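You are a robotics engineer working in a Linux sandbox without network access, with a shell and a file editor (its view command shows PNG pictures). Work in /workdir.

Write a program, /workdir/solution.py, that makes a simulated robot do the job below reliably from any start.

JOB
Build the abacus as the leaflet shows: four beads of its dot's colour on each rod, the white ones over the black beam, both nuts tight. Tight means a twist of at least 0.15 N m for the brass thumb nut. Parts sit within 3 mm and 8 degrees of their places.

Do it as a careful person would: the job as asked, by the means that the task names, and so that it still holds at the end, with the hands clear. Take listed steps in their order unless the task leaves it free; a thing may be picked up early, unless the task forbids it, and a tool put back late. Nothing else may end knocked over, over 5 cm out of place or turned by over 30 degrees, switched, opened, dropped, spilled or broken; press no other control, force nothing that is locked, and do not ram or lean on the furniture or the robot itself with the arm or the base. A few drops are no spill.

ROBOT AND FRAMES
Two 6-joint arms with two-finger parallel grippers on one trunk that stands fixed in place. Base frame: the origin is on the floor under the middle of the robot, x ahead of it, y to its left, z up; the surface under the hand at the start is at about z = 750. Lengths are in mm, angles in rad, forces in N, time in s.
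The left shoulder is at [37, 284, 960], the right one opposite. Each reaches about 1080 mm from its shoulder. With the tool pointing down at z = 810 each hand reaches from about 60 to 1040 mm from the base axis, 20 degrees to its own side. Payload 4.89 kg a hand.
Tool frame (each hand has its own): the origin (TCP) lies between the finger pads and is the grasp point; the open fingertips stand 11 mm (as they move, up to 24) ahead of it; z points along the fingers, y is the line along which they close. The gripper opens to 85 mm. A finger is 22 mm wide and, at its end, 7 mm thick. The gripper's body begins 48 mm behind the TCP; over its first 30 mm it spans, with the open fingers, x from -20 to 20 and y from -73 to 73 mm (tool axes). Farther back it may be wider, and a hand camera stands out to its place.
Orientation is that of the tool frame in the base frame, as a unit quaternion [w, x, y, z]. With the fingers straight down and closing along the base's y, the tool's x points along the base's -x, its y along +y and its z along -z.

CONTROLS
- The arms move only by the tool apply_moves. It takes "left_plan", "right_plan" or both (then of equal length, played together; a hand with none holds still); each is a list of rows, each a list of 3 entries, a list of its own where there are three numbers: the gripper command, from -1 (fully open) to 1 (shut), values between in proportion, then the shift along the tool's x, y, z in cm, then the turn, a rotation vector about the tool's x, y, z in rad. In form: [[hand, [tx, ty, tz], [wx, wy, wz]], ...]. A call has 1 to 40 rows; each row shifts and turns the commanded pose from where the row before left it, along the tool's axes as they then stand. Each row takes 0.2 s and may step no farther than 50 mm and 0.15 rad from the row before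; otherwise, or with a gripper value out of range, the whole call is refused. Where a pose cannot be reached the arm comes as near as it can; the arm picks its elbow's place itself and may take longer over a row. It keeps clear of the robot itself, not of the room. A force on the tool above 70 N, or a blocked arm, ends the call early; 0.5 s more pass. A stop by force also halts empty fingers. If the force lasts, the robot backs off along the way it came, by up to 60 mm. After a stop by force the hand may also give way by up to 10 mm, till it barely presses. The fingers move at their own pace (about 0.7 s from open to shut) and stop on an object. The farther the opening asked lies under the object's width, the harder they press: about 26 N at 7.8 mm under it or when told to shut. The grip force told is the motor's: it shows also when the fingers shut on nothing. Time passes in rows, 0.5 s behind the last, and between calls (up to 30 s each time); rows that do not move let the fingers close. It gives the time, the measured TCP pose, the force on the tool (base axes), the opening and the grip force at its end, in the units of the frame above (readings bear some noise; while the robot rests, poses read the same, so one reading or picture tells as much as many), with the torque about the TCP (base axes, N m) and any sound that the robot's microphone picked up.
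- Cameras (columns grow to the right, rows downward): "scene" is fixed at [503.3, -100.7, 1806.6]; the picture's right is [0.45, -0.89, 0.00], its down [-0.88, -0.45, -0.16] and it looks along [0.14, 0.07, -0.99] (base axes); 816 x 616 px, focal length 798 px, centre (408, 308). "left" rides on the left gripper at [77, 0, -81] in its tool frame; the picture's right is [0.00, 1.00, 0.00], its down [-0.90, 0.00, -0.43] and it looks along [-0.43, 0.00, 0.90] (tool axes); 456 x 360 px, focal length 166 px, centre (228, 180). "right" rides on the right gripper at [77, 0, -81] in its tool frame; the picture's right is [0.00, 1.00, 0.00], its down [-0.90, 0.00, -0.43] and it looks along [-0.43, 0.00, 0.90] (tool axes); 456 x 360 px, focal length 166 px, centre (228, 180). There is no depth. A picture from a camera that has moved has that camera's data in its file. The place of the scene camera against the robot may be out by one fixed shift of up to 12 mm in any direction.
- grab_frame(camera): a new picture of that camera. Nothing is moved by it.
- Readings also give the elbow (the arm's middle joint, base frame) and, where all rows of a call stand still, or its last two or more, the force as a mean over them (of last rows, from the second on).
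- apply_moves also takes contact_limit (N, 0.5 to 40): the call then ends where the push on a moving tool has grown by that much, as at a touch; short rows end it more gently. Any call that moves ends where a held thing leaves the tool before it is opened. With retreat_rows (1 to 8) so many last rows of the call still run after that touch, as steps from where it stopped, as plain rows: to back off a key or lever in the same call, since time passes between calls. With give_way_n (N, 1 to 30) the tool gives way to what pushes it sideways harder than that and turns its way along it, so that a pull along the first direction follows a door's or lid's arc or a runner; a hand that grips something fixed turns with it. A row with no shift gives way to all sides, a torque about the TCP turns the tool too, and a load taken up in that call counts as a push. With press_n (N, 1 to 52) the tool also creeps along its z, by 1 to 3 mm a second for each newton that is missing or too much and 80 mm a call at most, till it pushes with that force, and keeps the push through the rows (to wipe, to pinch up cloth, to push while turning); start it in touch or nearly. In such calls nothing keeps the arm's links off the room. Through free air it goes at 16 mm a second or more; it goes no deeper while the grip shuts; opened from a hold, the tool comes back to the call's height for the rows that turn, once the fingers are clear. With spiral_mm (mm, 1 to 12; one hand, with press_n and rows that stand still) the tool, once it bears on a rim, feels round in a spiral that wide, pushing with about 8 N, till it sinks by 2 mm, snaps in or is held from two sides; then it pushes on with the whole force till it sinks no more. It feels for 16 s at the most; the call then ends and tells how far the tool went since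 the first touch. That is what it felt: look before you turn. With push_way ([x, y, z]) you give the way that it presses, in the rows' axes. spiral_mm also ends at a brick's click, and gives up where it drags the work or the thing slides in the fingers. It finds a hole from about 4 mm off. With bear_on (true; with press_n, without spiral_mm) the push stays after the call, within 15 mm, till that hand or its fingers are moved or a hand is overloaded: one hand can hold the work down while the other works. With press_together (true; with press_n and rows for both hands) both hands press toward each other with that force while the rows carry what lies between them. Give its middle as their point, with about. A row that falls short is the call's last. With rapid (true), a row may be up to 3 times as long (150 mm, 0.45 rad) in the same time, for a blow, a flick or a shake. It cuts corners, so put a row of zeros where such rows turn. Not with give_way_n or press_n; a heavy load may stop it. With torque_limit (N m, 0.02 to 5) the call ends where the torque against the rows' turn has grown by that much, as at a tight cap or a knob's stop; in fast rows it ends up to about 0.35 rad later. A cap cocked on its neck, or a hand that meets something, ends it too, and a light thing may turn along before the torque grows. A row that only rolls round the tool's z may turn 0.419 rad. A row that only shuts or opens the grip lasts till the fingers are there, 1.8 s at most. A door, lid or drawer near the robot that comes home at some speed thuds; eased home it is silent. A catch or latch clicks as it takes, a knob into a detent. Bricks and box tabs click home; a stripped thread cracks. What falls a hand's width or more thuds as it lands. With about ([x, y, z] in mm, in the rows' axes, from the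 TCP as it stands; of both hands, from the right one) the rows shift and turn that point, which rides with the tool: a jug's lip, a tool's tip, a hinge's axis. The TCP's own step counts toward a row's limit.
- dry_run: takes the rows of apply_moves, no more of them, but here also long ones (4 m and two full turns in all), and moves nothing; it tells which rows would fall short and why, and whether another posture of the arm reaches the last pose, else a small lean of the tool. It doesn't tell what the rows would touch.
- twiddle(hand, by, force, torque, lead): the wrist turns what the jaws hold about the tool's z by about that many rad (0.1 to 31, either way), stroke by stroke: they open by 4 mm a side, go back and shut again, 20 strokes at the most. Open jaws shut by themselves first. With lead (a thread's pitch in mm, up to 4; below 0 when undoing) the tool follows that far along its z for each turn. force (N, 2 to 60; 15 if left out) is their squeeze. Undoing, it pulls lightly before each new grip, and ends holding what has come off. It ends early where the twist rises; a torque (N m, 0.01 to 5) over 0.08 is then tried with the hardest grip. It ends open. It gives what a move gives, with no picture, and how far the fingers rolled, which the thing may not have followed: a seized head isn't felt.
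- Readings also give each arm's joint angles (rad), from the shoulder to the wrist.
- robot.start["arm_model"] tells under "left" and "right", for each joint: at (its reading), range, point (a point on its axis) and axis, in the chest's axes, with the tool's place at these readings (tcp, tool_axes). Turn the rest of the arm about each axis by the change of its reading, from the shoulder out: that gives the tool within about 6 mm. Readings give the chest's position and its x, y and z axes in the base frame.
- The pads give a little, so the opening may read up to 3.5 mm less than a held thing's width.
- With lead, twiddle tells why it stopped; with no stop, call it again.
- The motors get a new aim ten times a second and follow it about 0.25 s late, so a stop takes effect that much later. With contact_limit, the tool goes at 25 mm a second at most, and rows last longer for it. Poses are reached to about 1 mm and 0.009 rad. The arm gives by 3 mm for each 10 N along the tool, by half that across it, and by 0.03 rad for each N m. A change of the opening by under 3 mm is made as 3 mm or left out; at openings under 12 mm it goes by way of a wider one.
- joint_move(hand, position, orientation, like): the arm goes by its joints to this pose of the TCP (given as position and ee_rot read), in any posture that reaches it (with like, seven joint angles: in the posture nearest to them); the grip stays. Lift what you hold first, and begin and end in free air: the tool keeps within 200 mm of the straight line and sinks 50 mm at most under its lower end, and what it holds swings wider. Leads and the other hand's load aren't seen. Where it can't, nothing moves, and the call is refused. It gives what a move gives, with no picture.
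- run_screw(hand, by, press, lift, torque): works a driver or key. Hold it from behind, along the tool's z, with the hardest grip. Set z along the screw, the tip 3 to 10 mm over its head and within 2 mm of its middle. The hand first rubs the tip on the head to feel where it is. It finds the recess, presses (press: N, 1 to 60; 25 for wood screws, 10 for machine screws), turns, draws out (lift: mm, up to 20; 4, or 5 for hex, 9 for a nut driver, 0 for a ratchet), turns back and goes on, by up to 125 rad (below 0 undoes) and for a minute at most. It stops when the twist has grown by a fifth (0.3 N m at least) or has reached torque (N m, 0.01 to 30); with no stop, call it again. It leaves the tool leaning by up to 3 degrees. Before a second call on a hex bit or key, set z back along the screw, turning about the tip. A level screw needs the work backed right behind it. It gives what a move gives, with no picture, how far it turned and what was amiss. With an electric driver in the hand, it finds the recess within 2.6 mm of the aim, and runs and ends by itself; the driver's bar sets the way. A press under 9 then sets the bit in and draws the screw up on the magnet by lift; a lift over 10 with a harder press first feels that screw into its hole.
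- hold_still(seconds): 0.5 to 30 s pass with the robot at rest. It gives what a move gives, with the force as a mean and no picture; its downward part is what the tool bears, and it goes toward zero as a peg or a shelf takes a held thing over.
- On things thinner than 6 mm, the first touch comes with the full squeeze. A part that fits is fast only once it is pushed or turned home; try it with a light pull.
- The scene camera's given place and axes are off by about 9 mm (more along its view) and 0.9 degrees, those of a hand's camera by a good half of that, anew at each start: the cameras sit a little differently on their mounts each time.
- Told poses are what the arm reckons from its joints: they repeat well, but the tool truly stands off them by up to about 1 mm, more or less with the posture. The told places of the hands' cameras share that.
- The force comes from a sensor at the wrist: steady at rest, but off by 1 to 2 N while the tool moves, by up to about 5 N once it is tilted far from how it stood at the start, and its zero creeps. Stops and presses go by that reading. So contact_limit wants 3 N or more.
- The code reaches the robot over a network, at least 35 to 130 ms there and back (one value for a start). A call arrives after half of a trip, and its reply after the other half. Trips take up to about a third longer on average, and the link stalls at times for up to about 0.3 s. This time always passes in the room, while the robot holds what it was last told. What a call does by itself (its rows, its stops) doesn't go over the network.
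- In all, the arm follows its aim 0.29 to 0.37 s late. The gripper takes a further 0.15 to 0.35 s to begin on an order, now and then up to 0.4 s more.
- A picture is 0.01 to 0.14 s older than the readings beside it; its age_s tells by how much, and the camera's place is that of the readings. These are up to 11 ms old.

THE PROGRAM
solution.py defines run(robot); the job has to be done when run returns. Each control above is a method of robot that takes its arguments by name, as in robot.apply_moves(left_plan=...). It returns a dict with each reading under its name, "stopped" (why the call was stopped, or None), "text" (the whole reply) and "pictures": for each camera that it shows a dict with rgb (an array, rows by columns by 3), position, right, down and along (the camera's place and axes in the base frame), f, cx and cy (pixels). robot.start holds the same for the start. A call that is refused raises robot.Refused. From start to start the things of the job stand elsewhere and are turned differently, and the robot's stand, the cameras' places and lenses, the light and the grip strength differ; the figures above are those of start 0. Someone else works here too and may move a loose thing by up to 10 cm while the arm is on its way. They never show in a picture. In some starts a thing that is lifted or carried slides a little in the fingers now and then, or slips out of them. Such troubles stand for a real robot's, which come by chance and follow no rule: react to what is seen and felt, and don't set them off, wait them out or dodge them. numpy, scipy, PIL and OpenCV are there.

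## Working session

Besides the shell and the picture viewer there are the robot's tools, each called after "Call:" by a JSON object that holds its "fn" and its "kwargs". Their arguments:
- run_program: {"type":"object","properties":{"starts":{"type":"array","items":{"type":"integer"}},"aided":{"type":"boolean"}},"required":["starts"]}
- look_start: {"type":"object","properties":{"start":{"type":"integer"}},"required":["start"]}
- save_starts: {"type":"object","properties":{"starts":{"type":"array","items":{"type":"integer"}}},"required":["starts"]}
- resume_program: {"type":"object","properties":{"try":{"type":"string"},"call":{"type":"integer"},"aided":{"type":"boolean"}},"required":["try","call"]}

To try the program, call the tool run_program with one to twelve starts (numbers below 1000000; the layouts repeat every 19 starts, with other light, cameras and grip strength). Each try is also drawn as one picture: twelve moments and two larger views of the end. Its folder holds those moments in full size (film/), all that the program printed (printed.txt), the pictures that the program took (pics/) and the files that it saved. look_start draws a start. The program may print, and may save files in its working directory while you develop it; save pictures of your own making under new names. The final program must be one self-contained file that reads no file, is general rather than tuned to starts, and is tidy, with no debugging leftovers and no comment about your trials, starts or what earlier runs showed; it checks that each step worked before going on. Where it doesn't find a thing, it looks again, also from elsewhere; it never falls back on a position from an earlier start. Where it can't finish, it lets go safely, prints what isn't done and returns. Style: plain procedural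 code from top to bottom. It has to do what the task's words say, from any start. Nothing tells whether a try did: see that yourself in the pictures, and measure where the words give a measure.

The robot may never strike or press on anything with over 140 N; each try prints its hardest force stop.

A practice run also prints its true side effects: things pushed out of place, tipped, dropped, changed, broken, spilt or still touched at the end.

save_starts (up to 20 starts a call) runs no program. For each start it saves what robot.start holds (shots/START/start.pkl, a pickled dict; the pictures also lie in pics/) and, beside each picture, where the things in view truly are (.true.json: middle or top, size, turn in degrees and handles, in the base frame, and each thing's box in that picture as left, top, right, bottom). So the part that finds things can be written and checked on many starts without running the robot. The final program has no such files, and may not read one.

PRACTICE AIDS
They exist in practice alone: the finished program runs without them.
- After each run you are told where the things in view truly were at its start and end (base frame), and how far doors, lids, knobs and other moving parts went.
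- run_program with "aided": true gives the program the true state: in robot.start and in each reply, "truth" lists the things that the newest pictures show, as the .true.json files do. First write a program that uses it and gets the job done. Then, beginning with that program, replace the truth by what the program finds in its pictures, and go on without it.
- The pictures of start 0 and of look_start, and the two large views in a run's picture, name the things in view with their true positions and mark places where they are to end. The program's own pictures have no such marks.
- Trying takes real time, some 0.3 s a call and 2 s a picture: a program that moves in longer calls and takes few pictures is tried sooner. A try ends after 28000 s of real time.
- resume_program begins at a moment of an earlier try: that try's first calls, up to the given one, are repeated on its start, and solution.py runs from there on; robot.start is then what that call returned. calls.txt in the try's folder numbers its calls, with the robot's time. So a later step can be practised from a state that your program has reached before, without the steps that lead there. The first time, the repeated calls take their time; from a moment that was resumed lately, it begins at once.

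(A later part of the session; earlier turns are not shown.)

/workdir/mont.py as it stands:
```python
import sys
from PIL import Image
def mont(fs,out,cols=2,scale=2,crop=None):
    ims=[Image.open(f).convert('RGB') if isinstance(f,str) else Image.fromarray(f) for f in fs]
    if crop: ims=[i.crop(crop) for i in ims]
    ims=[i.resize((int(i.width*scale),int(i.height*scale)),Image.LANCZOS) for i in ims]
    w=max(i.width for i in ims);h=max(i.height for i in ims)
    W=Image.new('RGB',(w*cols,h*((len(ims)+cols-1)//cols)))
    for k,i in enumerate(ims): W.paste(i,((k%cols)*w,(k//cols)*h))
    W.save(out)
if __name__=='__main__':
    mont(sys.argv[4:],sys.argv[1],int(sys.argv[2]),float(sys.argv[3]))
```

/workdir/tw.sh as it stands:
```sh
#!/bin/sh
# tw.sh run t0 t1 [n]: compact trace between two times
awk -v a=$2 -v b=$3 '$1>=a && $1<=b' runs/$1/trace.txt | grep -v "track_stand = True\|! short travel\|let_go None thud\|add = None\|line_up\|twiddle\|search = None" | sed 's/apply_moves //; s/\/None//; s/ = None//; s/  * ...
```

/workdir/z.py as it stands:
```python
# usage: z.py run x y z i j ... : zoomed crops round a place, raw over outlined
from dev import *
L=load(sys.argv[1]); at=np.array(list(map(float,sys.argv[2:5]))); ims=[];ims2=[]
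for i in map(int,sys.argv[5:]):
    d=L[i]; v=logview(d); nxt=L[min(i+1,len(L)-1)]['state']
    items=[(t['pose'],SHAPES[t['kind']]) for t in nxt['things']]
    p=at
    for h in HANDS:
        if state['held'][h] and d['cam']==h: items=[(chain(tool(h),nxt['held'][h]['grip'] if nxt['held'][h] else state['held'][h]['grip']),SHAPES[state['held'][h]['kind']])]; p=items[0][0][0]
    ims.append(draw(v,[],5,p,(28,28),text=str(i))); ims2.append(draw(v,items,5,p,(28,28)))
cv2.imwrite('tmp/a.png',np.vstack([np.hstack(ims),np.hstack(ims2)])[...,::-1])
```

```bash
cd /workdir; cat src/55_measure* src/60_handle*
```

```text
# ---------------------------------------------------------------- the loose things

def at_height(view, place, z):
    """The point at height z on the camera's ray through a place."""
    eye = view["pose"][0]
    return eye + (place - eye) * (z - eye[2]) / (place[2] - eye[2])


def colour_at(views, place):
    points = place + np.vstack([circle(5, 5), circle(8, 3)])
    red, yellow, _ = np.median(np.vstack([tones_at(view, points) for view in views]), 0)
    if red + yellow < -0.55:
        return "blue"
    if red > 0.55 and red > yellow:
        return "red"
    if yellow > 0.55:
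        return "yellow"
    return "white" if max(abs(red), abs(yellow)) < 0.35 else None


def hole_depth(view, pose, z):
    """How much darker than its rim a face is about its middle; 0 where it is turned away."""
    if unit(apply(invert(pose), view["pose"][0]))[2] * np.sign(z) < 0.35:
        return 0.0
    middle = apply(pose, np.vstack([circle(r, z) for r in (0.5, 1.5, 2.5, 3.5)]))
    return np.median(tones_at(view, apply(pose, circle(6.5, z)))[:, 2]) - tones_at(view, middle)[:, 2].min()


def afloat(kind, pose):
    """A penalty for a pose in which a thing would hang in the air or be sunk into what it lies on."""
    points = box_points(*EXTENTS[kind], 6) if kind in BARS else np.vstack([part["points"] for part in SHAPES[kind]])
    return np.clip(0.03 * (abs(clearance(apply(pose, points), floors() + stand_boxes()[:1])) - 2), 0, 0.15)


def best_shift(views, pose, shape, shifts):
    """Of the shifted poses, the one with the most contrast along its outline: (contrast, pose)."""
    total, count = np.zeros(len(shifts)), 1.0
    for view in views:
        local, normals, weight, _ = outline(view, pose, shape)
        if len(local):
            pixels = project(view, apply(pose, local) + shifts[:, None])
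            change = sample(view["rgb"], pixels + 0.75 * normals) - sample(view["rgb"], pixels - 0.75 * normals)
            total += np.clip((np.linalg.norm(change, axis=2) - 6) / 25, 0, 1) @ weight
            count += weight.sum()
    return total.max() / count, shifted(pose, shifts[np.argmax(total)])


def measure_round(views, kind, place, quickly=False):
    """The pose of a bead or nut that the last view shows about there, and how well it fits."""
    shape, (low, high) = SHAPES[kind], EXTENTS[kind]
    rests = [(-low[2], np.eye(3))] + [(high[2], DOWN)] * (kind == "nut")
    results = []
    for floor, (lift, R) in itertools.product((PLATE_Z, BOARD_Z, TABLE_Z), rests):
        start = at_height(views[-1], place, floor + lift)
        if floor == floor_at(start) or floor == BOARD_Z and abs(edge_distance(start)) < 12:
            pose, share = fit_pose(views, (start, R), shape, (4, 4, 0.3, 0.01, 0.01, 1e-4), (4, 3, 2, 1.5, 1))
            results.append((share + (0.06 if quickly or len(views) > 1 else 0.12) * max(R[2, 2], -quickly), pose))
    if not results or not quickly and (max(share for share, _ in results) < 0.66 or abs(edge_distance(place)) < 22):
        tries = []
        place = at_height(views[-1], place, floor_at(at_height(views[-1], place, PLATE_Z + 12)) + 12)
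        shifts = np.array(list(itertools.product(*[np.arange(-6, 6.1, 1.5)] * 2, (-1.5, 0.5, 2.5))))
        for tilt, count in ((0.35, 6), (0.8, 10), (1.2, 12), (np.pi / 2, 16)):
            for way in np.arange(count) * 2 * np.pi / count:
                start = best_shift(views, (place, spin(way) @ turn([0, tilt, 0])), shape, shifts)[1]
                tries.append(fit_pose(views, start, shape, (2, 2, 2, 0.15, 0.15, 0.15), (2, 1.5))[::-1])
        for _, start in sorted(tries, key=lambda result: -result[0])[:5]:
            pose, share = fit_pose(views, start, shape, (3, 3, 2, 0.2, 0.2, 0.2), (2, 1.5, 1, 1))
            results.append((share - afloat(kind, pose), pose))
    share, (p, R) = max(results, key=lambda result: result[0])
    axis = -R[:, 2] if kind == "bead" and R[2, 2] < 0 else R[:, 2]
    return (p, swing(UP, axis)), share


def identify(views, place, quickly=False):
    """The bead or nut about there: its kind, colour and pose, and how sure that is."""
    view, colour = views[-1], colour_at(views, place)
    kinds, options = ("bead",), []
    if colour == "yellow":
        kinds = ("nut",) if any(fitted[0] == "beam" for fitted in state["fitted"]) else ("bead", "nut")
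    for kind in kinds:
        pose, share = measure_round(views, kind, place, quickly)
        share -= 0.3 * (not quickly and colour_at(views, pose[0]) != colour)
        hole = np.clip(max(hole_depth(view, pose, z) for z in ((8, -8) if kind == "bead" else (5.5,))) - 0.3, 0, 0.5)
        options.append({"kind": kind, "colour": colour if kind == "bead" else None, "pose": pose,
                        "sure": share + (0.2 * hole - 0.06 if kind == "bead" else -0.4 * hole)})
    return max(options, key=lambda thing: thing["sure"])


def measure_bar(views, kind, pose):
    """The bar that lies about there, as a thing."""
    shape, tries, results = SHAPES[kind], [], []
    flat, floor = spin(heading(pose[1][:, 0])), floor_at(pose[0])
    lies = [pose] + [(np.append(pose[0][:2], floor + z), flat @ turn([0, roll, 0]))
                     for z, roll in ((6, 0), (13, 0), (10, 0.4), (10, -0.4))]
    for (place, R), yaw in itertools.product(lies, np.linspace(-0.04, 0.04, 5)):
        start = (place, spin(yaw) @ R)
        for axis, reach in ((0, 12), (1, 48), (0, 3)):
            contrast, start = best_shift(views, start, shape, np.outer(np.arange(-reach, reach + 1), start[1][:, axis]))
        tries.append((contrast, start))
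    for _, start in sorted(tries, key=lambda result: -result[0])[:8] + [(0, pose)]:
        found, share = fit_pose(views, start, shape, (4, 4, 4, 0.2, 0.2, 0.2), (3, 2, 1.5, 1))
        results.append((share - afloat(kind, found) - 0.4 * (found[1][2, 2] < 0.75), found))
    share, pose = max(results, key=lambda result: result[0])
    return {"kind": kind, "colour": None, "pose": pose, "sure": share}


def loose_things(view, low, high, on_plate=False):
    """What a picture shows lying between two corners: round the stand, or else on its plate."""
    plate, *frame = stand_boxes()
    view, found = dict(view, screens=view["screens"] + frame + [leaflet_box()]), []
    for kind in BARS:
        if not on_plate and all(fitted[0] != kind for fitted in state["fitted"]):
            bars = [(score, measure_bar([view], kind, pose)) for score, pose in spot_bars(view, low, high, kind)]
            bars = [dict(bar, sure=bar["sure"] + score) for score, bar in bars
                    if bar["sure"] > 0.4 and distance_to(bar["pose"][0], plate) > 8]
            found += sorted(bars, key=lambda bar: -bar["sure"])[:1]
    taken = [thing_box(bar) for bar in found if bar["sure"] > 0.8] + [plate] * (not on_plate)
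    for score, place in spot_round(view, low, high):
        if clearance(place[None], taken) > 3 and screened(view["pose"][0], place[None], [plate])[0] == on_plate:
            thing = identify([view], place, quickly=not on_plate)
            if not on_plate and thing["sure"] < 0.45 and score > 0.2 and edge_distance(place) > 0:
                thing = identify([view], place)
                thing["sure"] -= 0.15
            if on_plate:
                thing["sure"] *= clearance(thing["pose"][0][None], frame) > 7
            else:
                thing["sure"] += 0.15 if thing["colour"] == "white" else 0.5 * min(score, 0.6)
            if thing["sure"] > 0.5 and (thing["colour"] or thing["kind"] == "nut"):
                thing["sure"] += min(edge_distance(place) + 70, 0) / 200 + 0.1 * on_plate
                found.append(thing)
    return found


def survey():
    """Lists the loose things anew from the scene picture, with both hands out of the way."""
    for hand in HANDS:
        park(hand)
    view = look("scene")
    if not track_stand([view]):
        find_stand()
    middle = state["board"][0][:2]
    state["things"] = loose_things(view, middle - (250, 520), middle + (260, 520))


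def search(wanted):
    """Goes round the stand and over the table with the hands' cameras till a wanted thing shows up."""
    round_stand = [(apply(state["stand"], (0, y, 0)), 240, yaw, lean)
                   for y, yaw, lean in ((0, 0, 0.5), (40, -1.3, 0.3), (-40, 1.3, 0.3))]
    over_table = [(apply(state["board"], (x, y, 0)), 300, -0.6 * np.sign(y) * (x > 0), 0)
                  for x, y in ((-90, -130), (-90, -380), (110, -380), (110, -130),
                               (110, 130), (110, 380), (-90, 380), (-90, 130))]
    for index, (target, distance, yaw, lean) in enumerate(round_stand + over_table):
        hand = "left" if target[1] > state["stand"][0][1] + 1 else "right"
        park(other(hand))
        view = view_from(hand, target, distance, yaw, lean)
        for on_plate in (False, True)[:1 + (index < len(round_stand))] if view else ():
            for thing in filter(wanted, loose_things(view, target[:2] - 170, target[:2] + 170, on_plate)):
                forget(thing["pose"][0], 12)
                state["things"].append(thing)
        if any(map(wanted, state["things"])):
            return


def forget(place, reach):
    state["things"] = [thing for thing in state["things"] if np.linalg.norm(thing["pose"][0] - place) > reach]


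def remeasure(thing, views):
    """Measures a listed thing in pictures from close by. Gives how well it fits, 0 if it is not there."""
    views = [dict(view, screens=view["screens"] + stand_boxes()[1:]) for view in views]
    place = thing["pose"][0]
    if thing["kind"] in BARS:
        found = measure_bar(views, thing["kind"], thing["pose"])
    else:
        found = identify(views, place)
        if found["sure"] < 0.6:
            spots = spot_round(views[-1], place[:2] - 45, place[:2] + 45)
            others = [identify(views, spot) for _, spot in spots if np.linalg.norm((spot - place)[:2]) < 18]
            found = max([found] + others, key=lambda option: option["sure"])
    astray = thing["kind"] not in BARS and edge_distance(place) < -45
    if found["sure"] < (0.27 if len(views) > 1 else 0.5 if astray else 0.35):
        return 0.0
    if fit_pose(views[-1:], found["pose"], SHAPES[found["kind"]], (0.5, 0.5, 0.5, 0.01, 0.01, 0.01), (1.5, 1))[1] < 0.2:
        return 0.0
    thing.update(found, sure=thing["sure"])
    return found["sure"]


# ---------------------------------------------------------------- taking and laying down

def holding(lean, x, z, roll=0.0):
    """The pose in the tool frame of a thing that is held with this lean and roll, at x and z."""
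    return np.array([x, 0.0, z]), turn([roll, 0, 0]) @ turn([0, lean, 0]) @ DOWN @ spin(np.pi / 2)


def lean_of(grip):
    return np.arctan2(-grip[1][0, 2], -grip[1][2, 2])


def yaws_of(kind):
    return (0, np.pi) if kind in BARS else np.arange(24) * np.pi / 12


def effort(hand, pose):
    """A cost for a turned, leaning or stretched arm."""
    return (0.25 * abs(lean_and_yaw(hand, pose)[2]) + angle_between(pose[1][:, 2], -UP)
            + max(posture(hand, pose)[0] - 780, 0) / 60)


def hand_beside(y):
    """The hand on the side of this post."""
    return "left" if state["stand"][1][1, 1] * y > 0 else "right"


def tool_poses(hand, grip, target, yaws, lift, spare=0.0):
    """The tool poses in reach that have the held thing at the target, the easiest first."""
    poses = [chain((target[0], target[1] @ spin(yaw)), invert(grip)) for yaw in yaws]
    poses = [pose for pose in poses if reaches(hand, pose, spare) and reaches(hand, shifted(pose, UP * lift), spare)]
    return sorted(poses, key=lambda pose: effort(hand, pose))


def over_place(hand, part, grip, boxes, spare=0.0):
    """The tool pose in which the held part is just clear over its rod or studs; or None."""
    kind, y, _ = part
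    if abs(lean_of(grip)) > (0.06 if kind == "nut" else 0.95) or kind == "nut" and hand != hand_beside(y):
        return None
    for pose in tool_poses(hand, grip, place_on_stand(y, HOVER[kind]), yaws_of(kind), 15, spare):
        lowered = shifted(pose, UP * (RELEASE[kind] - HOVER[kind]))
        if min(room_for(hand, lowered, OPEN, boxes)) > (2.5 if kind == "bead" else -3):
            return pose
    return None


def plan_grasp(hand, thing, part, shunned):
    """The best way to take a thing: (cost, tool pose, whether it can go straight to its place).
    The fingertips pass its middle where there is room; the last resort is a pinch at its top."""
    kind, boxes = thing["kind"], fixtures(thing)
    leans = (10, 20) if kind in BARS else (8, 16, 25, 35, 45, 60, 75, 90, 110, 135)
    options = []
    for lean in np.radians((0, *leans, *np.negative(leans))):
        direct = part is not None and over_place(hand, part, holding(lean, 0, 18), boxes, 10) is not None
        for roll in (0, 0.15, -0.15, 0.3, -0.3) if kind in BARS else (0,):
            for pose in tool_poses(hand, holding(lean, 0, 18, roll), thing["pose"], yaws_of(kind), RISE):
                if pose[1][2, 2] < -0.62 and all(np.linalg.norm(turn_vector(pose[1].T @ R)) > 0.3 for R in shunned):
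                    cost = effort(hand, pose) + abs(lean) * (0.5 + 2 * (abs(lean) > 0.8)) + 2 * abs(pose[1][2, 1])
                    options.append((cost + 6 * abs(roll) + 4 * (not direct), pose, lean, roll, direct))
    best = (np.inf, None, False)
    for cost, pose, lean, roll, direct in sorted(options, key=lambda option: option[0]):
        if cost >= best[0]:
            break
        low_side = 0 if kind == "nut" and direct else -np.sign(pose[1][2, 0])
        for x, depth, spare in GRIPS + PINCHES * (roll == 0):
            grip = holding(lean, x * low_side, finger_tip(26) - depth + (1.5 if kind in BARS else 0), roll)
            grasp = (thing["pose"][0] - pose[1] @ grip[0], pose[1])
            ends, rest = room_for(hand, grasp, OPEN, boxes)
            if rest < 4:
                break
            if ends > spare:
                beside = min(room_for(hand, shifted(grasp, UP * 6), OPEN, boxes))
                firm = spare > 0 and x < 8
                total = (cost + 0.02 * (6 - depth + 12 * abs(roll)) ** 3 + 0.25 * max(7 - beside, 0)
                         + 0.08 * max(14 - rest, 0) + 4 * (direct and not firm) + 4 * (spare < 0))
                best = min(best, (total, grasp, direct and firm), key=lambda option: option[0])
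                break
    return best


def feel_down(hand, place, step=3.0, limit=4.0):
    """Moves slowly to a place and stops at a touch; gives how far short it stopped."""
    shift_to(hand, place, step, contact_limit=limit)
    return np.linalg.norm(tool(hand)[0] - place)


def rise(hand, by, step=15.0):
    return shift_to(hand, tool(hand)[0] + UP * by, step)


def holds(hand):
    """Whether the fingers still have a thing between them; if it has gone, they open."""
    if state["held"][hand] and not 17 < gap(hand) < 29:
        let_go(hand)
    return state["held"][hand] is not None


def let_go(hand):
    set_fingers(hand, OPEN)
    state["held"][hand] = None


def sort_of(thing):
    return thing["kind"], thing["colour"]


def inspect(hand, thing):
    """Views of a thing from above and, unless it plainly lies flat, from two sides; none if it is not there."""
    place = thing["pose"][0]
    view = view_from(hand, place, 280, in_open=True) or view_from(hand, place, 330)
    if view is None or seen(view, apply(state["stand"], circle(40, 0))).mean() > 0.8 and not track_stand([view]):
        return []
    views, share = [view], remeasure(thing, [view])
    if share and (share < 0.6 or thing["pose"][1][2, 2] < 0.99):
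        for yaw in (-0.8, 0.8):
            view = view_from(hand, thing["pose"][0], 240 if thing["kind"] in BARS else 170, yaw, 0.55, in_open=True)
            views += [view] if view else []
        share = remeasure(thing, views)
    return views if share else []


def take(thing, wanted, part):
    """Picks a thing up, after a last look from close by. Gives the hand, or None."""
    shunned = thing.setdefault("shunned", [])
    costs = {hand: plan_grasp(hand, thing, part, shunned)[0] - 0.002 * side(hand) * thing["pose"][0][1]
             + 0.5 * parked(hand) for hand in HANDS}
    hand = min(HANDS, key=lambda h: min(costs[h], 50 - 0.001 * side(h) * thing["pose"][0][1]))
    park(other(hand))
    set_fingers(hand, OPEN)
    views = inspect(hand, thing)
    for attempt in range(5):
        if not views or sort_of(thing) != wanted:
            return None
        _, grasp, direct = plan_grasp(hand, thing, part, shunned)
        if grasp is None:
            shunned.clear()
            return None
        hover = shifted(grasp, UP * RISE)
        if attempt and (attempt > 2 or np.linalg.norm(tool(hand)[0] - hover[0]) < 8):
            break
        share = travel(hand, hover) and remeasure(thing, views + [look(hand)])
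        if not share:
            return None
    travel(hand, hover)
    settle(hand, hover)
    short = feel_down(hand, grasp[0])
    if short > 3:
        shunned.append(grasp[1])
        rise(hand, RISE - short)
        return None
    shift_to(hand, np.append(grasp[0][:2], tool(hand)[0][2] + bool(state["now"]["stopped"])))
    place, axes = chain(invert(tool(hand)), thing["pose"])
    doubtful = share < 0.5 and thing["pose"][1][2, 2] < 0.9
    state["held"][hand] = {"kind": thing["kind"], "colour": thing["colour"], "direct": direct and not doubtful,
                           "grip": holding(lean_of((place, axes)), place[0], place[2])}
    set_fingers(hand, 0)
    gripped = holds(hand)
    rise(hand, RISE, 8)
    if not (gripped and holds(hand)):
        return None
    forget(thing["pose"][0], 0)
    return hand


def measure_grip(hand, view):
    """Measures how the thing lies in the fingers; tells whether it could be made out."""
    held = state["held"][hand]
    bar = held["kind"] in BARS

    def fit_from(grip, slack):
        spread = (slack, 0.4, slack, slack / (25 if bar else 60), slack / 20, 0.005)
        x, share = fit(lambda x: [(view, chain(view["tools"][hand], nudged(grip, x)))], spread, SHAPES[held["kind"]],
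                       (6, 4, 3, 2, 1.5, 1) if bar else (3, 2, 1.5, 1))
        return share, nudged(grip, x)

    best = fit_from(held["grip"], 0.5)
    if bar or best[0] < 0.5 or np.linalg.norm(best[1][0] - held["grip"][0]) > 1.2:
        leans = (0, -0.08, 0.08, -0.16, 0.16) if bar else (0, -0.25, 0.25)
        for lean, x, z, roll in itertools.product(leans, (0, -5, 5), (0, -3, 4), (0, -0.2, 0.2) if bar else (0,)):
            start = nudged(held["grip"], np.array([x, 0, z, roll, lean, 0]))
            best = max(best, fit_from(start, 3.0), key=lambda result: result[0])
            if best[0] > 0.72:
                break
        best = fit_from(best[1], 3.0)
    if best[0] > 0.35:
        held["grip"] = best[1]
    return best[0] > 0.35


def lay_down(hand, keep_off=()):
    """Lays the held thing, as nearly flat as the hand can, on a free spot of the board that both hands reach."""
    held, boxes = state["held"][hand], obstacles(hand)
    if held["kind"] in BARS:
        measure_grip(hand, look(hand))
    kind, lean = held["kind"], lean_of(held["grip"])
    flat = holding(lean, 0, 0)[1].T @ holding(np.clip(lean, -0.85, 0.85), 0, 0)[1]
    grip = (held["grip"][0], held["grip"][1] @ flat)
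    load = apply(held["grip"], box_points(*EXTENTS[kind], 6))
    spots = apply(state["board"], [(x, y, 0) for x in range(-120, 121, 20) for y in range(-270, 271, 20)])
    others = stand_boxes() + [thing_box(thing) for thing in state["things"]] + list(keep_off)
    room = np.min([distance_to(spots, box) for box in others + [(state["board"], *rest) for rest in RESTS]], 0)
    far = np.max([np.linalg.norm((spots - state["roots"][h])[:, :2], axis=1) for h in HANDS], 0)
    costs = (3 * np.maximum(60 - room, 0) + np.maximum(far - 860, 0)
             + 0.1 * np.linalg.norm(spots - tool(hand)[0], axis=1))
    for spot in spots[np.argsort(costs)[:120]]:
        for pose in tool_poses(hand, grip, (spot, np.eye(3)), np.arange(12) * np.pi / 6, RISE + 15):
            lowest = np.vstack([apply(pose, load) + UP * 0.5, apply(pose, hand_points(26))])[:, 2].min()
            pose = shifted(pose, UP * (BOARD_Z + 1.5 - lowest))
            above = shifted(pose, UP * 6)
            if min(*room_for(hand, above, OPEN, boxes), clearance(apply(above, load), boxes + list(keep_off))) < 6:
                continue
            if travel(hand, shifted(pose, UP * RISE)):
                feel_down(hand, pose[0])
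                let_go(hand)
                state["things"].append({"kind": kind, "colour": held["colour"], "sure": 2.0,
                                        "pose": chain(tool(hand), held["grip"])})
                rise(hand, RISE)
            if not holds(hand):
                return
    raise GiveUp("no room to lay the %s down" % kind)
```

```bash
cd /workdir; cat src/70_build*
```

```text
# ---------------------------------------------------------------- fitting the parts

def sits(view, part):
    """Whether the picture shows a part at its place on the stand; it must show clearly
    unless the hand has felt the part go on."""
    kind, y, z = part
    screens = [box for box in fitted_boxes() if box[0][0][2] > state["stand"][0][2] + z + 4]
    view, goal = dict(view, screens=view["screens"] + screens), place_on_stand(y, z)
    tilt = 0.03 if kind in BARS else 0.01
    pose, share = fit_pose([view], goal, SHAPES[kind], (0.6, 0.6, 2, tilt, tilt, 0.005), (2, 1.5, 1))
    ends = np.array([[0, -POSTS[1], 0], [0, POSTS[1], 0]]) * (kind in BARS)
    least = 0.3 if part in state["felt"] else 0.42
    return share > least and np.abs(apply(pose, ends) - apply(goal, ends)).max() < 2.2


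def check(hand, part):
    """Looks at the stand from its front, and if need be from elsewhere, for a part in its place."""
    state["fitted"].append(part)
    for yaw, lean in ((0, 0.6), (0.5, 0.4), (-0.5, 0.4)):
        view = view_from(hand, place_on_stand(part[1] / 2, part[2] / 2 + 20)[0], 230, yaw, lean)
        if view and track_stand([view]) and sits(view, part):
            return True
    state["fitted"].remove(part)
    return False


def lined_up(hand, part):
    """The tool pose, next to the present one, in which the held part is exactly over its place."""
    kind, y, _ = part
    grip, target = state["held"][hand]["grip"], place_on_stand(y, HOVER[kind])
    now = chain(tool(hand), grip)[1]
    if kind in BARS:
        R = target[1] @ spin(np.pi * (now[:, 1] @ target[1][:, 1] < 0)) @ grip[1].T
    else:
        R = swing(-tool(hand)[1][:, 2] if kind == "nut" else now[:, 2], UP) @ tool(hand)[1]
    return target[0] - R @ grip[0], R


def aim(hand, part):
    """Brings the held part over its place, measuring it and the stand; tells whether it is there."""
    kind, y, _ = part
    for attempt in range(4):
        pose = over_place(hand, part, state["held"][hand]["grip"], obstacles(hand))
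        if pose is None:
            return False
        before, views = place_on_stand(y, 0)[0], []
        for x in (-45, 45) if kind in BARS else (0,):
            goal = shifted(pose, state["stand"][1] @ (x, 0, 6 + 10 * attempt))
            if reaches(hand, goal) and travel(hand, goal):
                views.append(look(hand))
            if not holds(hand):
                return False
        if not views or not measure_grip(hand, views[-1]):
            continue
        if not track_stand(views):
            view = view_from(hand, before, 300, 0.5 * (-1) ** attempt, 0.3)
            if not holds(hand) or not (view and track_stand([view])):
                return False
            continue
        exact = lined_up(hand, part)
        if (np.linalg.norm(place_on_stand(y, 0)[0] - before) < 10 and reaches(hand, exact, -4)
                and np.linalg.norm(turn_vector(pose[1].T @ exact[1])) < 0.15):
            return True
    return False


def line_up(hand, part, off):
    """Sets the held part exactly over its place, or off it by so much along the stand's x and y."""
    pose = shifted(lined_up(hand, part), state["stand"][1] @ (*off, 0))
    middle = state["held"][hand]["grip"][0]
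    glide(hand, shifted(pose, UP * 3), 15)
    settle(hand, pose)
    shift_to(hand, apply(pose, middle) - tool(hand)[1] @ middle)


def thread(hand, part):
    """Lowers the held bead or bar onto its rod or posts and lets it slide home."""
    kind = part[0]
    for off in ((0, 0), (0, 0), (1.3, 0), (-1.3, 0), (0, 1.2), (0, -1.2)):
        if not (holds(hand) and aim(hand, part)):
            return
        line_up(hand, part, off)
        start = tool(hand)[0]
        if feel_down(hand, start - UP * 12, 1.5, 3.0) < 1.5:
            feel_down(hand, start - UP * (HOVER[kind] - RELEASE[kind]), 2.0 if kind in BARS else 3.0)
        if start[2] - tool(hand)[0][2] > ENGAGED[kind]:
            state["felt"].add(part)
            rise(hand, bool(state["now"]["stopped"]))
            let_go(hand)
            shift_to(hand, start + UP * 15, 15)
            return
        shift_to(hand, start, 5)


def post_grasp(hand, y, boxes):
    """The best pose in which a hand holds a post from the front, low down; or None."""
    best = (np.inf, None)
    for z, lean, yaw in itertools.product((30, 40, 50), np.radians((45, 55)), np.radians(np.arange(-60, 61, 15))):
        R = leaning(yaw, lean)
        pose = (place_on_stand(y, z)[0] - 14 * R[:, 2], R)
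        back = shifted(pose, 45 * unit(R[:, 0] * (1, 1, 0)) + UP * 10)
        if reaches(hand, pose, 10) and reaches(hand, back):
            room = min(min(room_for(hand, p, POST_OPEN, boxes)) for p in [back] + between(hand, back, pose, 16))
            cost = 0.3 * abs(yaw) - min(room, 5) + max(posture(hand, pose)[0] - 780, 0) / 30
            if room > 1.5 and cost < best[0]:
                best = (cost, (back, pose))
    return best[1]


def hold_post(hand, y):
    """Grips a post; gives the pose to draw back to afterwards, or None."""
    set_fingers(hand, POST_OPEN)
    for _ in range(3):
        way = post_grasp(hand, y, obstacles(hand))
        if way is None or not travel(hand, way[0]):
            return None
        before = place_on_stand(y, 0)[0]
        if not track_stand([look(hand)]):
            view = view_from(hand, state["stand"][0], 250, 0, 0.6)
            if not (view and track_stand([view])):
                continue
            travel(hand, way[0])
        moved = place_on_stand(y, 0)[0] - before
        if np.linalg.norm(moved) > 5:
            continue
        settle(hand, shifted(way[0], moved))
        if feel_down(hand, way[1][0] + moved, 4.0) < 3:
            set_fingers(hand, 0)
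            if 11 < gap(hand) < 19:
                return way[0][0] - way[1][0]
        leave_post(hand, way[0][0] - tool(hand)[0])
    return None


def leave_post(hand, back):
    set_fingers(hand, POST_OPEN)
    shift_to(hand, tool(hand)[0] + back, 10)


def in_reach(stand, spare):
    """Whether the bars and both nuts can be fitted with upright tools to a stand at this pose."""
    def upright_at(hand, y, more):
        return reaches(hand, (apply(stand, (0, y, HOVER["nut"] + 33)), DOWN), spare + more)

    return all(upright_at(hand_beside(y), y, 10) for y in POSTS) and upright_at("right", 0, 0)


def misses_at(thing, misses):
    return sum(np.linalg.norm(thing["pose"][0] - place) < 15 for place in misses)


def can_take(thing, stand):
    """Whether a hand could grasp a thing if the stand stood at this pose."""
    actual, state["stand"] = state["stand"], stand
    feasible = any(plan_grasp(hand, thing, None, [])[1] is not None for hand in HANDS)
    state["stand"] = actual
    return feasible


def frame_distance(thing, stand):
    """How far a thing lies from the row of rods and posts."""
    return distance_to(thing["pose"][0], (stand, (0, POSTS[0], -30), (0, POSTS[1], STUD_TOP)))


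def plan_slide(things, hemmed):
    """The best shift of the stand and the things that lie in its way; or None."""
    plate = box_points((-PLATE[0], -PLATE[1], -PLATE[2] + 3), (PLATE[0], PLATE[1], 0), 10)
    options = []
    for shift in itertools.product(range(0, -211, -15), range(-105, 106, 15), (0,)):
        shift = np.array(shift, float)
        stand = shifted(state["stand"], shift)
        if not in_reach(stand, 12) or min(map(edge_distance, apply(stand, corners(-np.array(PLATE), PLATE)))) < 5:
            continue
        swept = np.vstack([apply(state["stand"], plate) + shift * t for t in np.arange(1, 7) / 6])
        if clearance(swept, [(state["board"], *rest) for rest in RESTS]) < 8:
            continue
        blocking = [thing for thing in things if clearance(swept, [thing_box(thing)]) < 10]
        cost = np.linalg.norm(shift) + sum(300 if thing["kind"] in BARS else 40 for thing in blocking)
        for thing in things:
            if thing["kind"] in BARS or thing["pose"][0][0] > stand[0][0]:
                cost += 2 * max((105 if thing["kind"] in BARS else 140) - frame_distance(thing, stand), 0)
        options.append((cost, shift, blocking))
    for _, shift, blocking in sorted(options, key=lambda option: option[0])[:60:1 if hemmed is None else 3]:
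        if hemmed is None or can_take(hemmed, shifted(state["stand"], shift)):
            return shift, blocking
    return None


def pull_cost(y):
    """A pull on one post also turns the stand, so the nearer post is best unless the other lags behind."""
    hand, turned = hand_beside(y), heading(chain(invert(state["board"]), state["stand"])[1][:, 0])
    return (np.linalg.norm(place_on_stand(y, 0)[0] - state["roots"][hand]) + 600 * turned * side(hand)
            + 2000 * (post_grasp(hand, y, fixtures()) is None))


def slide_stand(hemmed=None):
    """Slides the stand to where upright tools reach it, and away from a thing that it hems in.
    What lies in its way is laid aside first. Tells whether the stand is then well placed."""
    misses = []
    for _ in range(16):
        if in_reach(state["stand"], 3) and (hemmed is None or can_take(hemmed, state["stand"])):
            return True
        things = [thing for thing in state["things"] if thing["sure"] - 0.15 * misses_at(thing, misses) > 0.4]
        plan = plan_slide(things, hemmed)
        if plan is None:
            break
        shift, blocking = plan
        if blocking:
            hand = take(blocking[0], sort_of(blocking[0]), None)
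            if hand:
                ends = (state["stand"], shifted(state["stand"], shift))
                lay_down(hand, [(stand, (-150, -130, -20), (130, 130, 20)) for stand in ends])
            else:
                misses.append(blocking[0]["pose"][0])
                survey()
            continue
        y = min(POSTS, key=pull_cost)
        hand = hand_beside(y)
        park(other(hand))
        back = hold_post(hand, y)
        if back is not None:
            start = tool(hand)[0]
            feel_down(hand, start + shift, 4.0, 8.0)
            state["stand"] = shifted(state["stand"], (tool(hand)[0] - start) * (1, 1, 0))
            leave_post(hand, back)
            view = view_from(hand, state["stand"][0], 250, 0, 0.6)
        if back is None or not (view and track_stand([view])):
            survey()
    return False


def aim_nut(hand, part):
    """As aim; the nut must also lie on the tool's axis, about which it will be turned."""
    return aim(hand, part) and abs(state["held"][hand]["grip"][0][0]) < 1.5


def turn_in(hand):
    """Turns the nut under a light push, as far as the wrist goes."""
    rows = int(np.clip((2.3 - posture(hand, tool(hand))[1]) / 0.1, 5, 16))
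    play(hand, [(np.zeros(3), (0, 0, 0.1))] * rows, press_n=5)


def start_nut(hand, part):
    """Sets the held nut on its stud and turns it till the thread has taken it."""
    for off in ((0, 0), (0, 0), (1, 0), (-1, 0), (0, 1), (0, -1)):
        if not (holds(hand) and aim_nut(hand, part)):
            return False
        line_up(hand, part, off)
        start = tool(hand)
        feel_down(hand, start[0] - UP * (HOVER["nut"] - RELEASE["nut"]), 1.0, 3.0)
        turn_in(hand)
        if not holds(hand):
            return False
        if start[0][2] - tool(hand)[0][2] > ENGAGED["nut"]:
            return True
        glide(hand, (tool(hand)[0], start[1]))
        shift_to(hand, start[0], 3)
    return False


def nut_on_stud(hand, part):
    """Where a nut is that stands on the stud, at whatever height; or None."""
    _, y, z = part
    view = view_from(hand, place_on_stand(y, z)[0], 190, 0, 0.6)
    for up in range(0, 13, 2) if view and track_stand([view]) else ():
        if sits(view, ("nut", y, z + up)):
            return place_on_stand(y, z + up)[0]
    return None


def grip_nut(hand, part):
    """Grips a nut that stands loose on its stud, and turns it in."""
    grip, place = holding(0, 0, 17), nut_on_stud(hand, part)
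    pose = over_place(hand, part, grip, obstacles(hand))
    if place is None or pose is None or not travel(hand, shifted(pose, UP * 15)):
        return False
    settle(hand, shifted(pose, UP * 15))
    feel_down(hand, place - pose[1] @ grip[0], 2.0)
    state["held"][hand] = {"kind": "nut", "colour": None, "grip": grip}
    set_fingers(hand, 0)
    if holds(hand):
        turn_in(hand)
    return holds(hand)


def tighten(hand):
    """Turns the nut between the fingers till it is tight; tells whether it became so."""
    for _ in range(6):
        state["now"] = state["robot"].twiddle(hand=hand, by=12, force=15, torque=NUT_TORQUE, lead=1)
        if "torque asked" in str(state["now"]["stopped"]):
            return True
    return False


def screw_on(hand, part, begin):
    """Screws a nut tight while the other hand holds the stand by the other post.
    begin brings the hand with the nut onto the thread."""
    back = hold_post(other(hand), -part[1])
    if back is None:
        return
    if begin(hand, part):
        if tighten(hand):
            state["felt"].add(part)
        let_go(hand)
        rise(hand, 35, 8)
    leave_post(other(hand), back)
    park(other(hand))


def finished(hand, part):
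    """Whether a part that has left the hand sits in its place. A nut must also have been felt
    to come tight; one that stands loose on its stud is tightened first."""
    if part[0] == "nut" and part not in state["felt"]:
        hand = hand_beside(part[1])
        park(other(hand))
        if nut_on_stud(hand, part) is not None:
            screw_on(hand, part, grip_nut)
    return (part[0] != "nut" or part in state["felt"]) and check(hand, part)


def add(part, colour=None):
    """Finds a loose part and fits it to the stand, trying again where something goes wrong."""
    kind, wanted, misses, released_by = part[0], (part[0], colour), [], None

    def promise(thing):
        if sort_of(thing) == wanted:
            return min(thing["sure"], 0.9) - 0.15 * misses_at(thing, misses)
        if {sort_of(thing), wanted} == LOOK_ALIKE:
            return 0.65 - abs(thing["sure"] - 0.75) - 0.15 * misses_at(thing, misses)
        return 0.0

    def likely(thing):
        return promise(thing) > 0.57

    for attempt in range(24):
        if not any(map(likely, state["things"])):
            survey()
        if not any(map(likely, state["things"])) and attempt % 3 != 2:
            if released_by and finished(released_by, part):
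                return
            search(likely)
        thing = max(state["things"], key=promise, default=None)
        if thing is None or promise(thing) < 0.2:
            continue
        hand = take(thing, wanted, part)
        if hand is None:
            misses.append(thing["pose"][0])
            beside_stand = frame_distance(thing, state["stand"]) < 170 and floor_at(thing["pose"][0]) != PLATE_Z
            if beside_stand and sort_of(thing) == wanted and misses_at(thing, misses) == 2:
                slide_stand(thing)
            if not thing["shunned"]:
                survey()
            continue
        if state["held"][hand]["direct"] and kind != "nut":
            thread(hand, part)
        elif state["held"][hand]["direct"] and aim_nut(hand, part):
            screw_on(hand, part, start_nut)
        if holds(hand):
            lay_down(hand)
            continue
        if finished(hand, part):
            return
        released_by = hand
        survey()
    raise GiveUp("the %s could not be fitted" % " ".join(filter(None, (colour, kind))))


def build():
    """The leaflet's steps in their order."""
    get_bearings()
    survey()
    for first in (0, 2):
        for y, colour in zip(RODS, state["colours"]):
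            for level in (first, first + 1):
                add(("bead", y, 8.0 + 16 * level), colour)
    survey()
    if not slide_stand():
        raise GiveUp("the stand cannot be brought within reach")
    add(("beam", 0.0, SHOULDER + BAR[2]))
    for y in RODS:
        add(("bead", y, SHOULDER + 2 * BAR[2] + 8), "white")
    add(("top bar", 0.0, POST_TOP + BAR[2]))
    for y in POSTS:
        add(("nut", y, POST_TOP + 2 * BAR[2] + 10))


def withdraw(hand):
    """Sets down whatever the hand still has, and takes it clear."""
    try:
        if holds(hand):
            lay_down(hand)
    except GiveUp:
        feel_down(hand, np.append(tool(hand)[0][:2], TABLE_Z), 5.0)
    if gap(hand) < POST_OPEN:
        let_go(hand)
    park(hand)


def run(robot):
    start = robot.start
    state.update(
        robot=robot, now=start,
        # The room: poses of the stand and the board, the leaflet's gap and turn, the loose things.
        stand=None, board=None, leaflet=(LEAFLET_GAP, 0.0), things=[],
        # The job: the rods' colours, and the parts (kind, y, z on the stand) seen in place and felt to go on.
        colours=None, fitted=[], felt=set(),
        # The hands: what they hold, the opening asked, the way they came, and their shoulders.
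        held=dict.fromkeys(HANDS), opening=dict.fromkeys(HANDS, 85), trails={hand: [] for hand in HANDS},
        roots={hand: np.add(start["chest position"], start["arm_model"][hand]["point"][0]) for hand in HANDS},
        # Corrections of the cameras' seats and of the arms' readings.
        mounts={camera: np.zeros(6) for camera in HANDS + ("scene",)},
        offsets={hand: np.zeros(3) for hand in HANDS}, discords={hand: [] for hand in HANDS})
    try:
        build()
        print("The abacus is built and both nuts are tight.")
    except (GiveUp, robot.Refused) as why:
        print("Not done: %s." % why)
        for kind, count in COUNTS.items():
            missing = count - sum(part[0] == kind for part in state["fitted"])
            if missing:
                print("Still to be fitted: %d x %s" % (missing, kind))
    for hand in HANDS:
        withdraw(hand)
```

```bash
cd /workdir; ./tw.sh 025_start60 440 720 70; cat runs/025_start60/printed.txt | tail; ls runs/025_start60; cat dev.py; cat devwrap.py
```

```text
 443 c276 p59 remeasure = 0.92 bead/red@[672.9 348.5 758. ] t0 s1.26 last 0.76
 445 c278 p60 remeasure = 0.81 bead/red@[672.9 348.4 758. ] t0 s1.26 last 0.67
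 453 c283 p60 take = left left [0.36 0. 17.54] lean 0.2 roll 0.0 gap 25.9 R[-0. -0. -0.]
 459 c285 p61 measure_grip = True left [0.44 -0.47 17.46] lean -0.3 roll -0.0 gap 25.9 sh 0.68
 472 c295 p62 sits = True sh 0.67 [-0.09 0.09 -0.63]
 472 c295 p62 add>
 472 c295 p62 take> bead/red@[590.8 312.3 758. ] t0 s0.66
 478 c298 p63 remeasure = 0.62 bead/red@[591.6 314.2 760.5] t87 s0.66 last 0.72
 484 c302 p65 remeasure = 0.31 bead/red@[588.4 307.9 766.2] t73 s0.66 last 0.35
 489 c304 p66 remeasure = 0.00 bead/red@[588.4 307.9 766.2] t73 s0.66 last 0.25
 489 c304 p66 take 
 497 c306 p67 survey be1.13 to0.96 nu1.10 nu1.12 re0.67 re0.37 wh0.88 nu0.58 wh0.97 wh0.54 wh0.98
 497 c307 p68 survey be1.14 to0.97 nu1.12 nu1.10 re0.68 re0.37 wh0.87 nu0.58 wh0.97 wh0.61 wh0.98
 497 c307 p68 search> 
 626 c334 p79 take> bead/red@[591.1 312.5 758. ] t0 s0.68
 636 c337 p80 remeasure = 0.47 bead/red@[590.7 308.3 760.6] t81 s0.68 last 0.52
 643 c341 p82 remeasure = 0.32 bead/red@[588.6 307.4 765.9] t78 s0.68 last 0.34
 648 c343 p83 remeasure = 0.27 bead/red@[589.6 307.4 766.8] t0 s0.68 last 0.43
 667 c352 p83 take 
 670 c354 p84 survey be1.16 to0.97 nu1.09 nu1.09 re0.61 re0.36 wh0.87 nu0.54 wh1.03 wh0.60 wh1.00 wh0.49
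 670 c355 p85 survey be1.15 to0.97 nu1.11 nu1.10 re0.67 re0.35 wh0.89 nu0.57 nu0.44 wh1.02 wh0.59 wh0.98 wh0.31
 670 c355 p85 take> bead/red@[589.3 310.7 758. ] t0 s0.67
 694 c358 p86 remeasure = 0.61 bead/red@[589.1 307.7 762.7] t89 s0.67 last 0.65
 702 c362 p88 remeasure = 0.00 bead/red@[589.1 307.7 762.7] t89 s0.67 last 0.30
 702 c362 p88 take 
 708 c364 p89 survey be1.15 to0.98 nu1.11 nu1.11 re0.64 re0.36 wh0.88 nu0.53 wh1.02 wh0.61 wh0.97
 708 c365 p90 survey be1.15 to0.97 nu1.09 nu1.10 re0.64 re0.35 wh0.88 nu0.55 bl0.32 wh1.04 wh0.58 wh0.98
 708 c365 p90 search> 

Not done: the red bead could not be fitted.
Still to be fitted: 4 x bead
Still to be fitted: 1 x beam
Still to be fitted: 1 x top bar
Still to be fitted: 2 x nut
real 3349
calls.txt
film
film.png
log.pkl
pics
printed.txt
snaps.pkl
solution.py
trace.txt
import pickle,json,time,glob,sys
_src=''.join(open(f).read() for f in sorted(glob.glob('/workdir/src/[0-9]*.py')))
open('/workdir/tmp/all.py','w').write(_src)
exec(compile(_src,'/workdir/tmp/all.py','exec'))
from mont import mont
np.set_printoptions(suppress=True,precision=2,linewidth=200)
def load(run):
    L=[]
    with open(glob.glob(f'/workdir/runs/{run}/log.pkl')[-1],'rb') as f:
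        try:
            while 1: L.append(pickle.load(f))
        except EOFError: pass
    return L
def logview(d,st=None):
    state.update(st or d['state']); state['now']=d['read']
    state.setdefault('felt',set()); state.setdefault('leaflet',(25,0.)); state.setdefault('trails',{h:[] for h in HANDS}); state.setdefault('discords',{h:[] for h in HANDS}); state['discords']={h:list(x) for h,x in state['discords'].items()}
    class R:
        def grab_frame(self,camera): return {'pictures':{camera:d}}
    state['robot']=R()
    return look(d['cam'])
def draw(v,items,k=3,at=None,size=None,mask=False,text=None):
    im=cv2.resize(v['rgb'].astype(np.uint8),None,fx=k,fy=k,interpolation=cv2.INTER_CUBIC)
    if mask:
        h,w=im.shape[:2]; u=np.stack(np.meshgrid((np.arange(w)+.5)/k-.5,(np.arange(h)+.5)/k-.5),-1)
        d=np.concatenate([(u-v['centre'])/v['f'],np.ones((h,w,1))],-1)@v['pose'][1].T
        m=screened(v['pose'][0],v['pose'][0]+d*400,v['screens']); im[m,2]=np.minimum(im[m,2].astype(int)+90,255)
    for pose,shape in items:
        l=outline(v,pose,shape)[0]
        for q in project(v,apply(pose,l)): cv2.circle(im,tuple(np.round((q+.5)*k-.5).astype(int).tolist()),1 if k>6 else 0,(0,255,0),-1)
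    if at is not None:
        h,w=v['rgb'].shape[:2]; c=np.clip(project(v,at),size,(w-size[0],h-size[1])).astype(int)
        im=im[(c[1]-size[1])*k:(c[1]+size[1])*k,(c[0]-size[0])*k:(c[0]+size[0])*k].copy()
    if text: cv2.putText(im,text,(3,14),0,.5,(255,0,255),1)
    return im
STARTS=[0,1,2,3,4,5,7,8,9,11,13,15]
def layout(s):
    L=load(('009' if s in(9,15) else '010')+f'_start{s}'); st=L[-1]['state']
    T=[t for t in json.load(open(f'/workdir/shots/{s}/pics/000_scene.true.json'))['things']]
    return L,st,T


# development only: logs each picture with the readings beside it, traces the steps
import pickle as _pk, time as _time, sys as _sys, os as _os
np.set_printoptions(suppress=True,precision=2,linewidth=200)
_N=[0,0]; _T0=_time.time(); _DEPTH=[0]
def _note(*a):
    with open('trace.txt','a') as f: print('%6.0f c%d p%d'%(state['now']['time'],_N[1],_N[0]-1),' '*_DEPTH[0],*a,file=f)
def _snap(): return _pk.loads(_pk.dumps({k:x for k,x in state.items() if k not in('robot','now')}))
class _Proxy:
    def __init__(s,r): s._r=r; s.start=r.start; s.Refused=r.Refused
    def __getattr__(s,name):
        def call(**kw):
            h=kw.get('hand') or ('left' if 'left_plan' in kw else 'right'); goal=tool(h)
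            r=getattr(s._r,name)(**kw); _N[1]+=1
            if name=='apply_moves' and not r['stopped'] and 'press_n' not in kw:
                for row in kw[h+'_plan']: goal=chain(goal,(np.array(row[1])*10,turn(row[2])))
                miss=np.array(r[h+'_position'])+state['offsets'][h]-goal[0]
                if np.linalg.norm(miss)>(2.5 if 'travel' not in _sys._getframe(3).f_code.co_name else 8): _note('! short',_sys._getframe(3).f_code.co_name,h,miss,'goal',goal[0],np.degrees(lean_and_yaw(h,goal)),'stretch %.0f roll %.2f'%posture(h,goal)[:2],r['text'][:0],r[h+'_wrist_force'])
            if name=='grab_frame':
                c=kw['camera']; d=dict(r['pictures'][c]); d['cam']=c; d['tag']=_sys._getframe(2).f_code.co_name+'<'+_sys._getframe(3).f_code.co_name
                d['read']={k:x for k,x in state['now'].items() if k not in('pictures','arm_model','text','truth')}
                d['truth']=r.get('truth'); d['state']=_snap(); d['call']=_N[1]
                with open('log.pkl','ab') as f: _pk.dump(d,f)
                _N[0]+=1
            elif r.get('stopped') or r.get('heard') or name!='apply_moves' or 'press_n' in kw:
                h=kw.get('hand') or ('left' if 'left_plan' in kw else 'right')
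                _note('!',name,_sys._getframe(3).f_code.co_name,str(r.get('stopped')).split('; the comm')[0].replace('the force on the tool changed by as much as was asked','touch'),r.get('heard'),r[h+'_position'],'F',r[h+'_wrist_force'],'M',r[h+'_wrist_torque'],'gap',r[h+'_finger_gap'],r.get('fingers rolled',''))
            return r
        return call
def _short(x):
    if isinstance(x,dict):
        if 'kind' in x: return '%s/%s@%s t%.0f s%.2f'%(x['kind'],x['colour'],np.round(x['pose'][0],1),np.degrees(angle_between(x['pose'][1][:,2],UP)),x['sure'])
        return 'view'
    if isinstance(x,(list,tuple)) and x and isinstance(x[0],dict): return '%dviews'%len(x)
    if isinstance(x,tuple) and len(x)==2 and isinstance(x[1],np.ndarray): return str(np.round(x[0],1))
    if isinstance(x,float): return '%.2f'%x
    if callable(x): return ''
    return str(x)[:70].replace('\n','')
_SH=[0,None]
_fit=fit
def fit(*a,**k):
    r=_fit(*a,**k); _SH[:]=r[1],r[0]; return r
def _trace(name,enter=False,extra=None):
    f=globals()[name]
    def g(*a,**k):
        if enter: _note(name+'>',*map(_short,a))
        if name in('add','slide_stand'):
            with open('snaps.pkl','ab') as o: _pk.dump((_N[1],name,a,_snap()),o)
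        _DEPTH[0]+=enter
        try: r=f(*a,**k)
        finally: _DEPTH[0]-=enter
        _note(name,'=',_short(r),extra(*a) if extra else '')
        return r
    globals()[name]=g
def _g(h):
    d=state['held'][h]
    return 'none' if d is None else '%s %s lean %.1f roll %.1f gap %.1f'%(h,d['grip'][0],np.degrees(lean_of(d['grip'])),np.degrees(np.arcsin(d['grip'][1][1,2])),gap(h))
_trace('add',True,lambda *a:'real %.0f'%(_time.time()-_T0))
_trace('take',True,lambda *a:' '.join(_g(h)+' R'+str(np.degrees(lean_and_yaw(h,tool(h))).round()) for h in HANDS if state['held'][h]))
for _n in('lay_down','slide_stand','hold_post','screw_on','search','start_nut','grip_nut'): _trace(_n,True)
_trace('nut_on_stud')
_travel=travel
def travel(h,g):
    r=_travel(h,g)
    if not r: _note('travel FAILED',_sys._getframe(1).f_code.co_name,h,tool(h)[0],g[0])
    return r
_trace('survey',False,lambda:' '.join('%s%.2f'%((t['colour'] or t['kind'])[:2],t['sure']) for t in state['things']))
_trace('remeasure',False,lambda t,v:_short(t)+' last %.2f'%_SH[0])
_trace('measure_grip',False,lambda h,v:_g(h)+' sh %.2f'%_SH[0])
_trace('track_stand',False,lambda v:'%s %.4f sh %.2f'%(state['stand'][0],heading(state['stand'][1][:,0]),_SH[0]))
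_trace('sits',False,lambda v,p:'sh %.2f %s'%(_SH[0],_SH[1][:3]))
_trace('line_up',False,lambda h,p,o:'err %s'%(apply(invert(place_on_stand(p[1],HOVER[p[0]])),chain(tool(h),state['held'][h]['grip'])[0])))
_trace('plan_grasp',False) if 0 else None
_trace('calibrate',False,lambda h:'%s %s'%(state['mounts'][h][:3],np.degrees(state['mounts'][h][3:])))
_run=run
def run(robot):
    _run(_Proxy(robot))
    print('real',round(_time.time()-_T0))
```

```bash
cd /workdir; python3 z.py 025_start60 591 314 762 63 64 65 66 && cp tmp/a.png tmp/b.png;  python3 z.py 025_start60 589 308 762 80 81 82 83 86 87 88; python3 - <<'E'
import cv2,numpy as np
a=cv2.imread('/workdir/tmp/a.png');b=cv2.imread('/workdir/tmp/b.png')
print(a.shape,b.shape)
E
```

```text
(560, 1960, 3) (560, 1120, 3)
```

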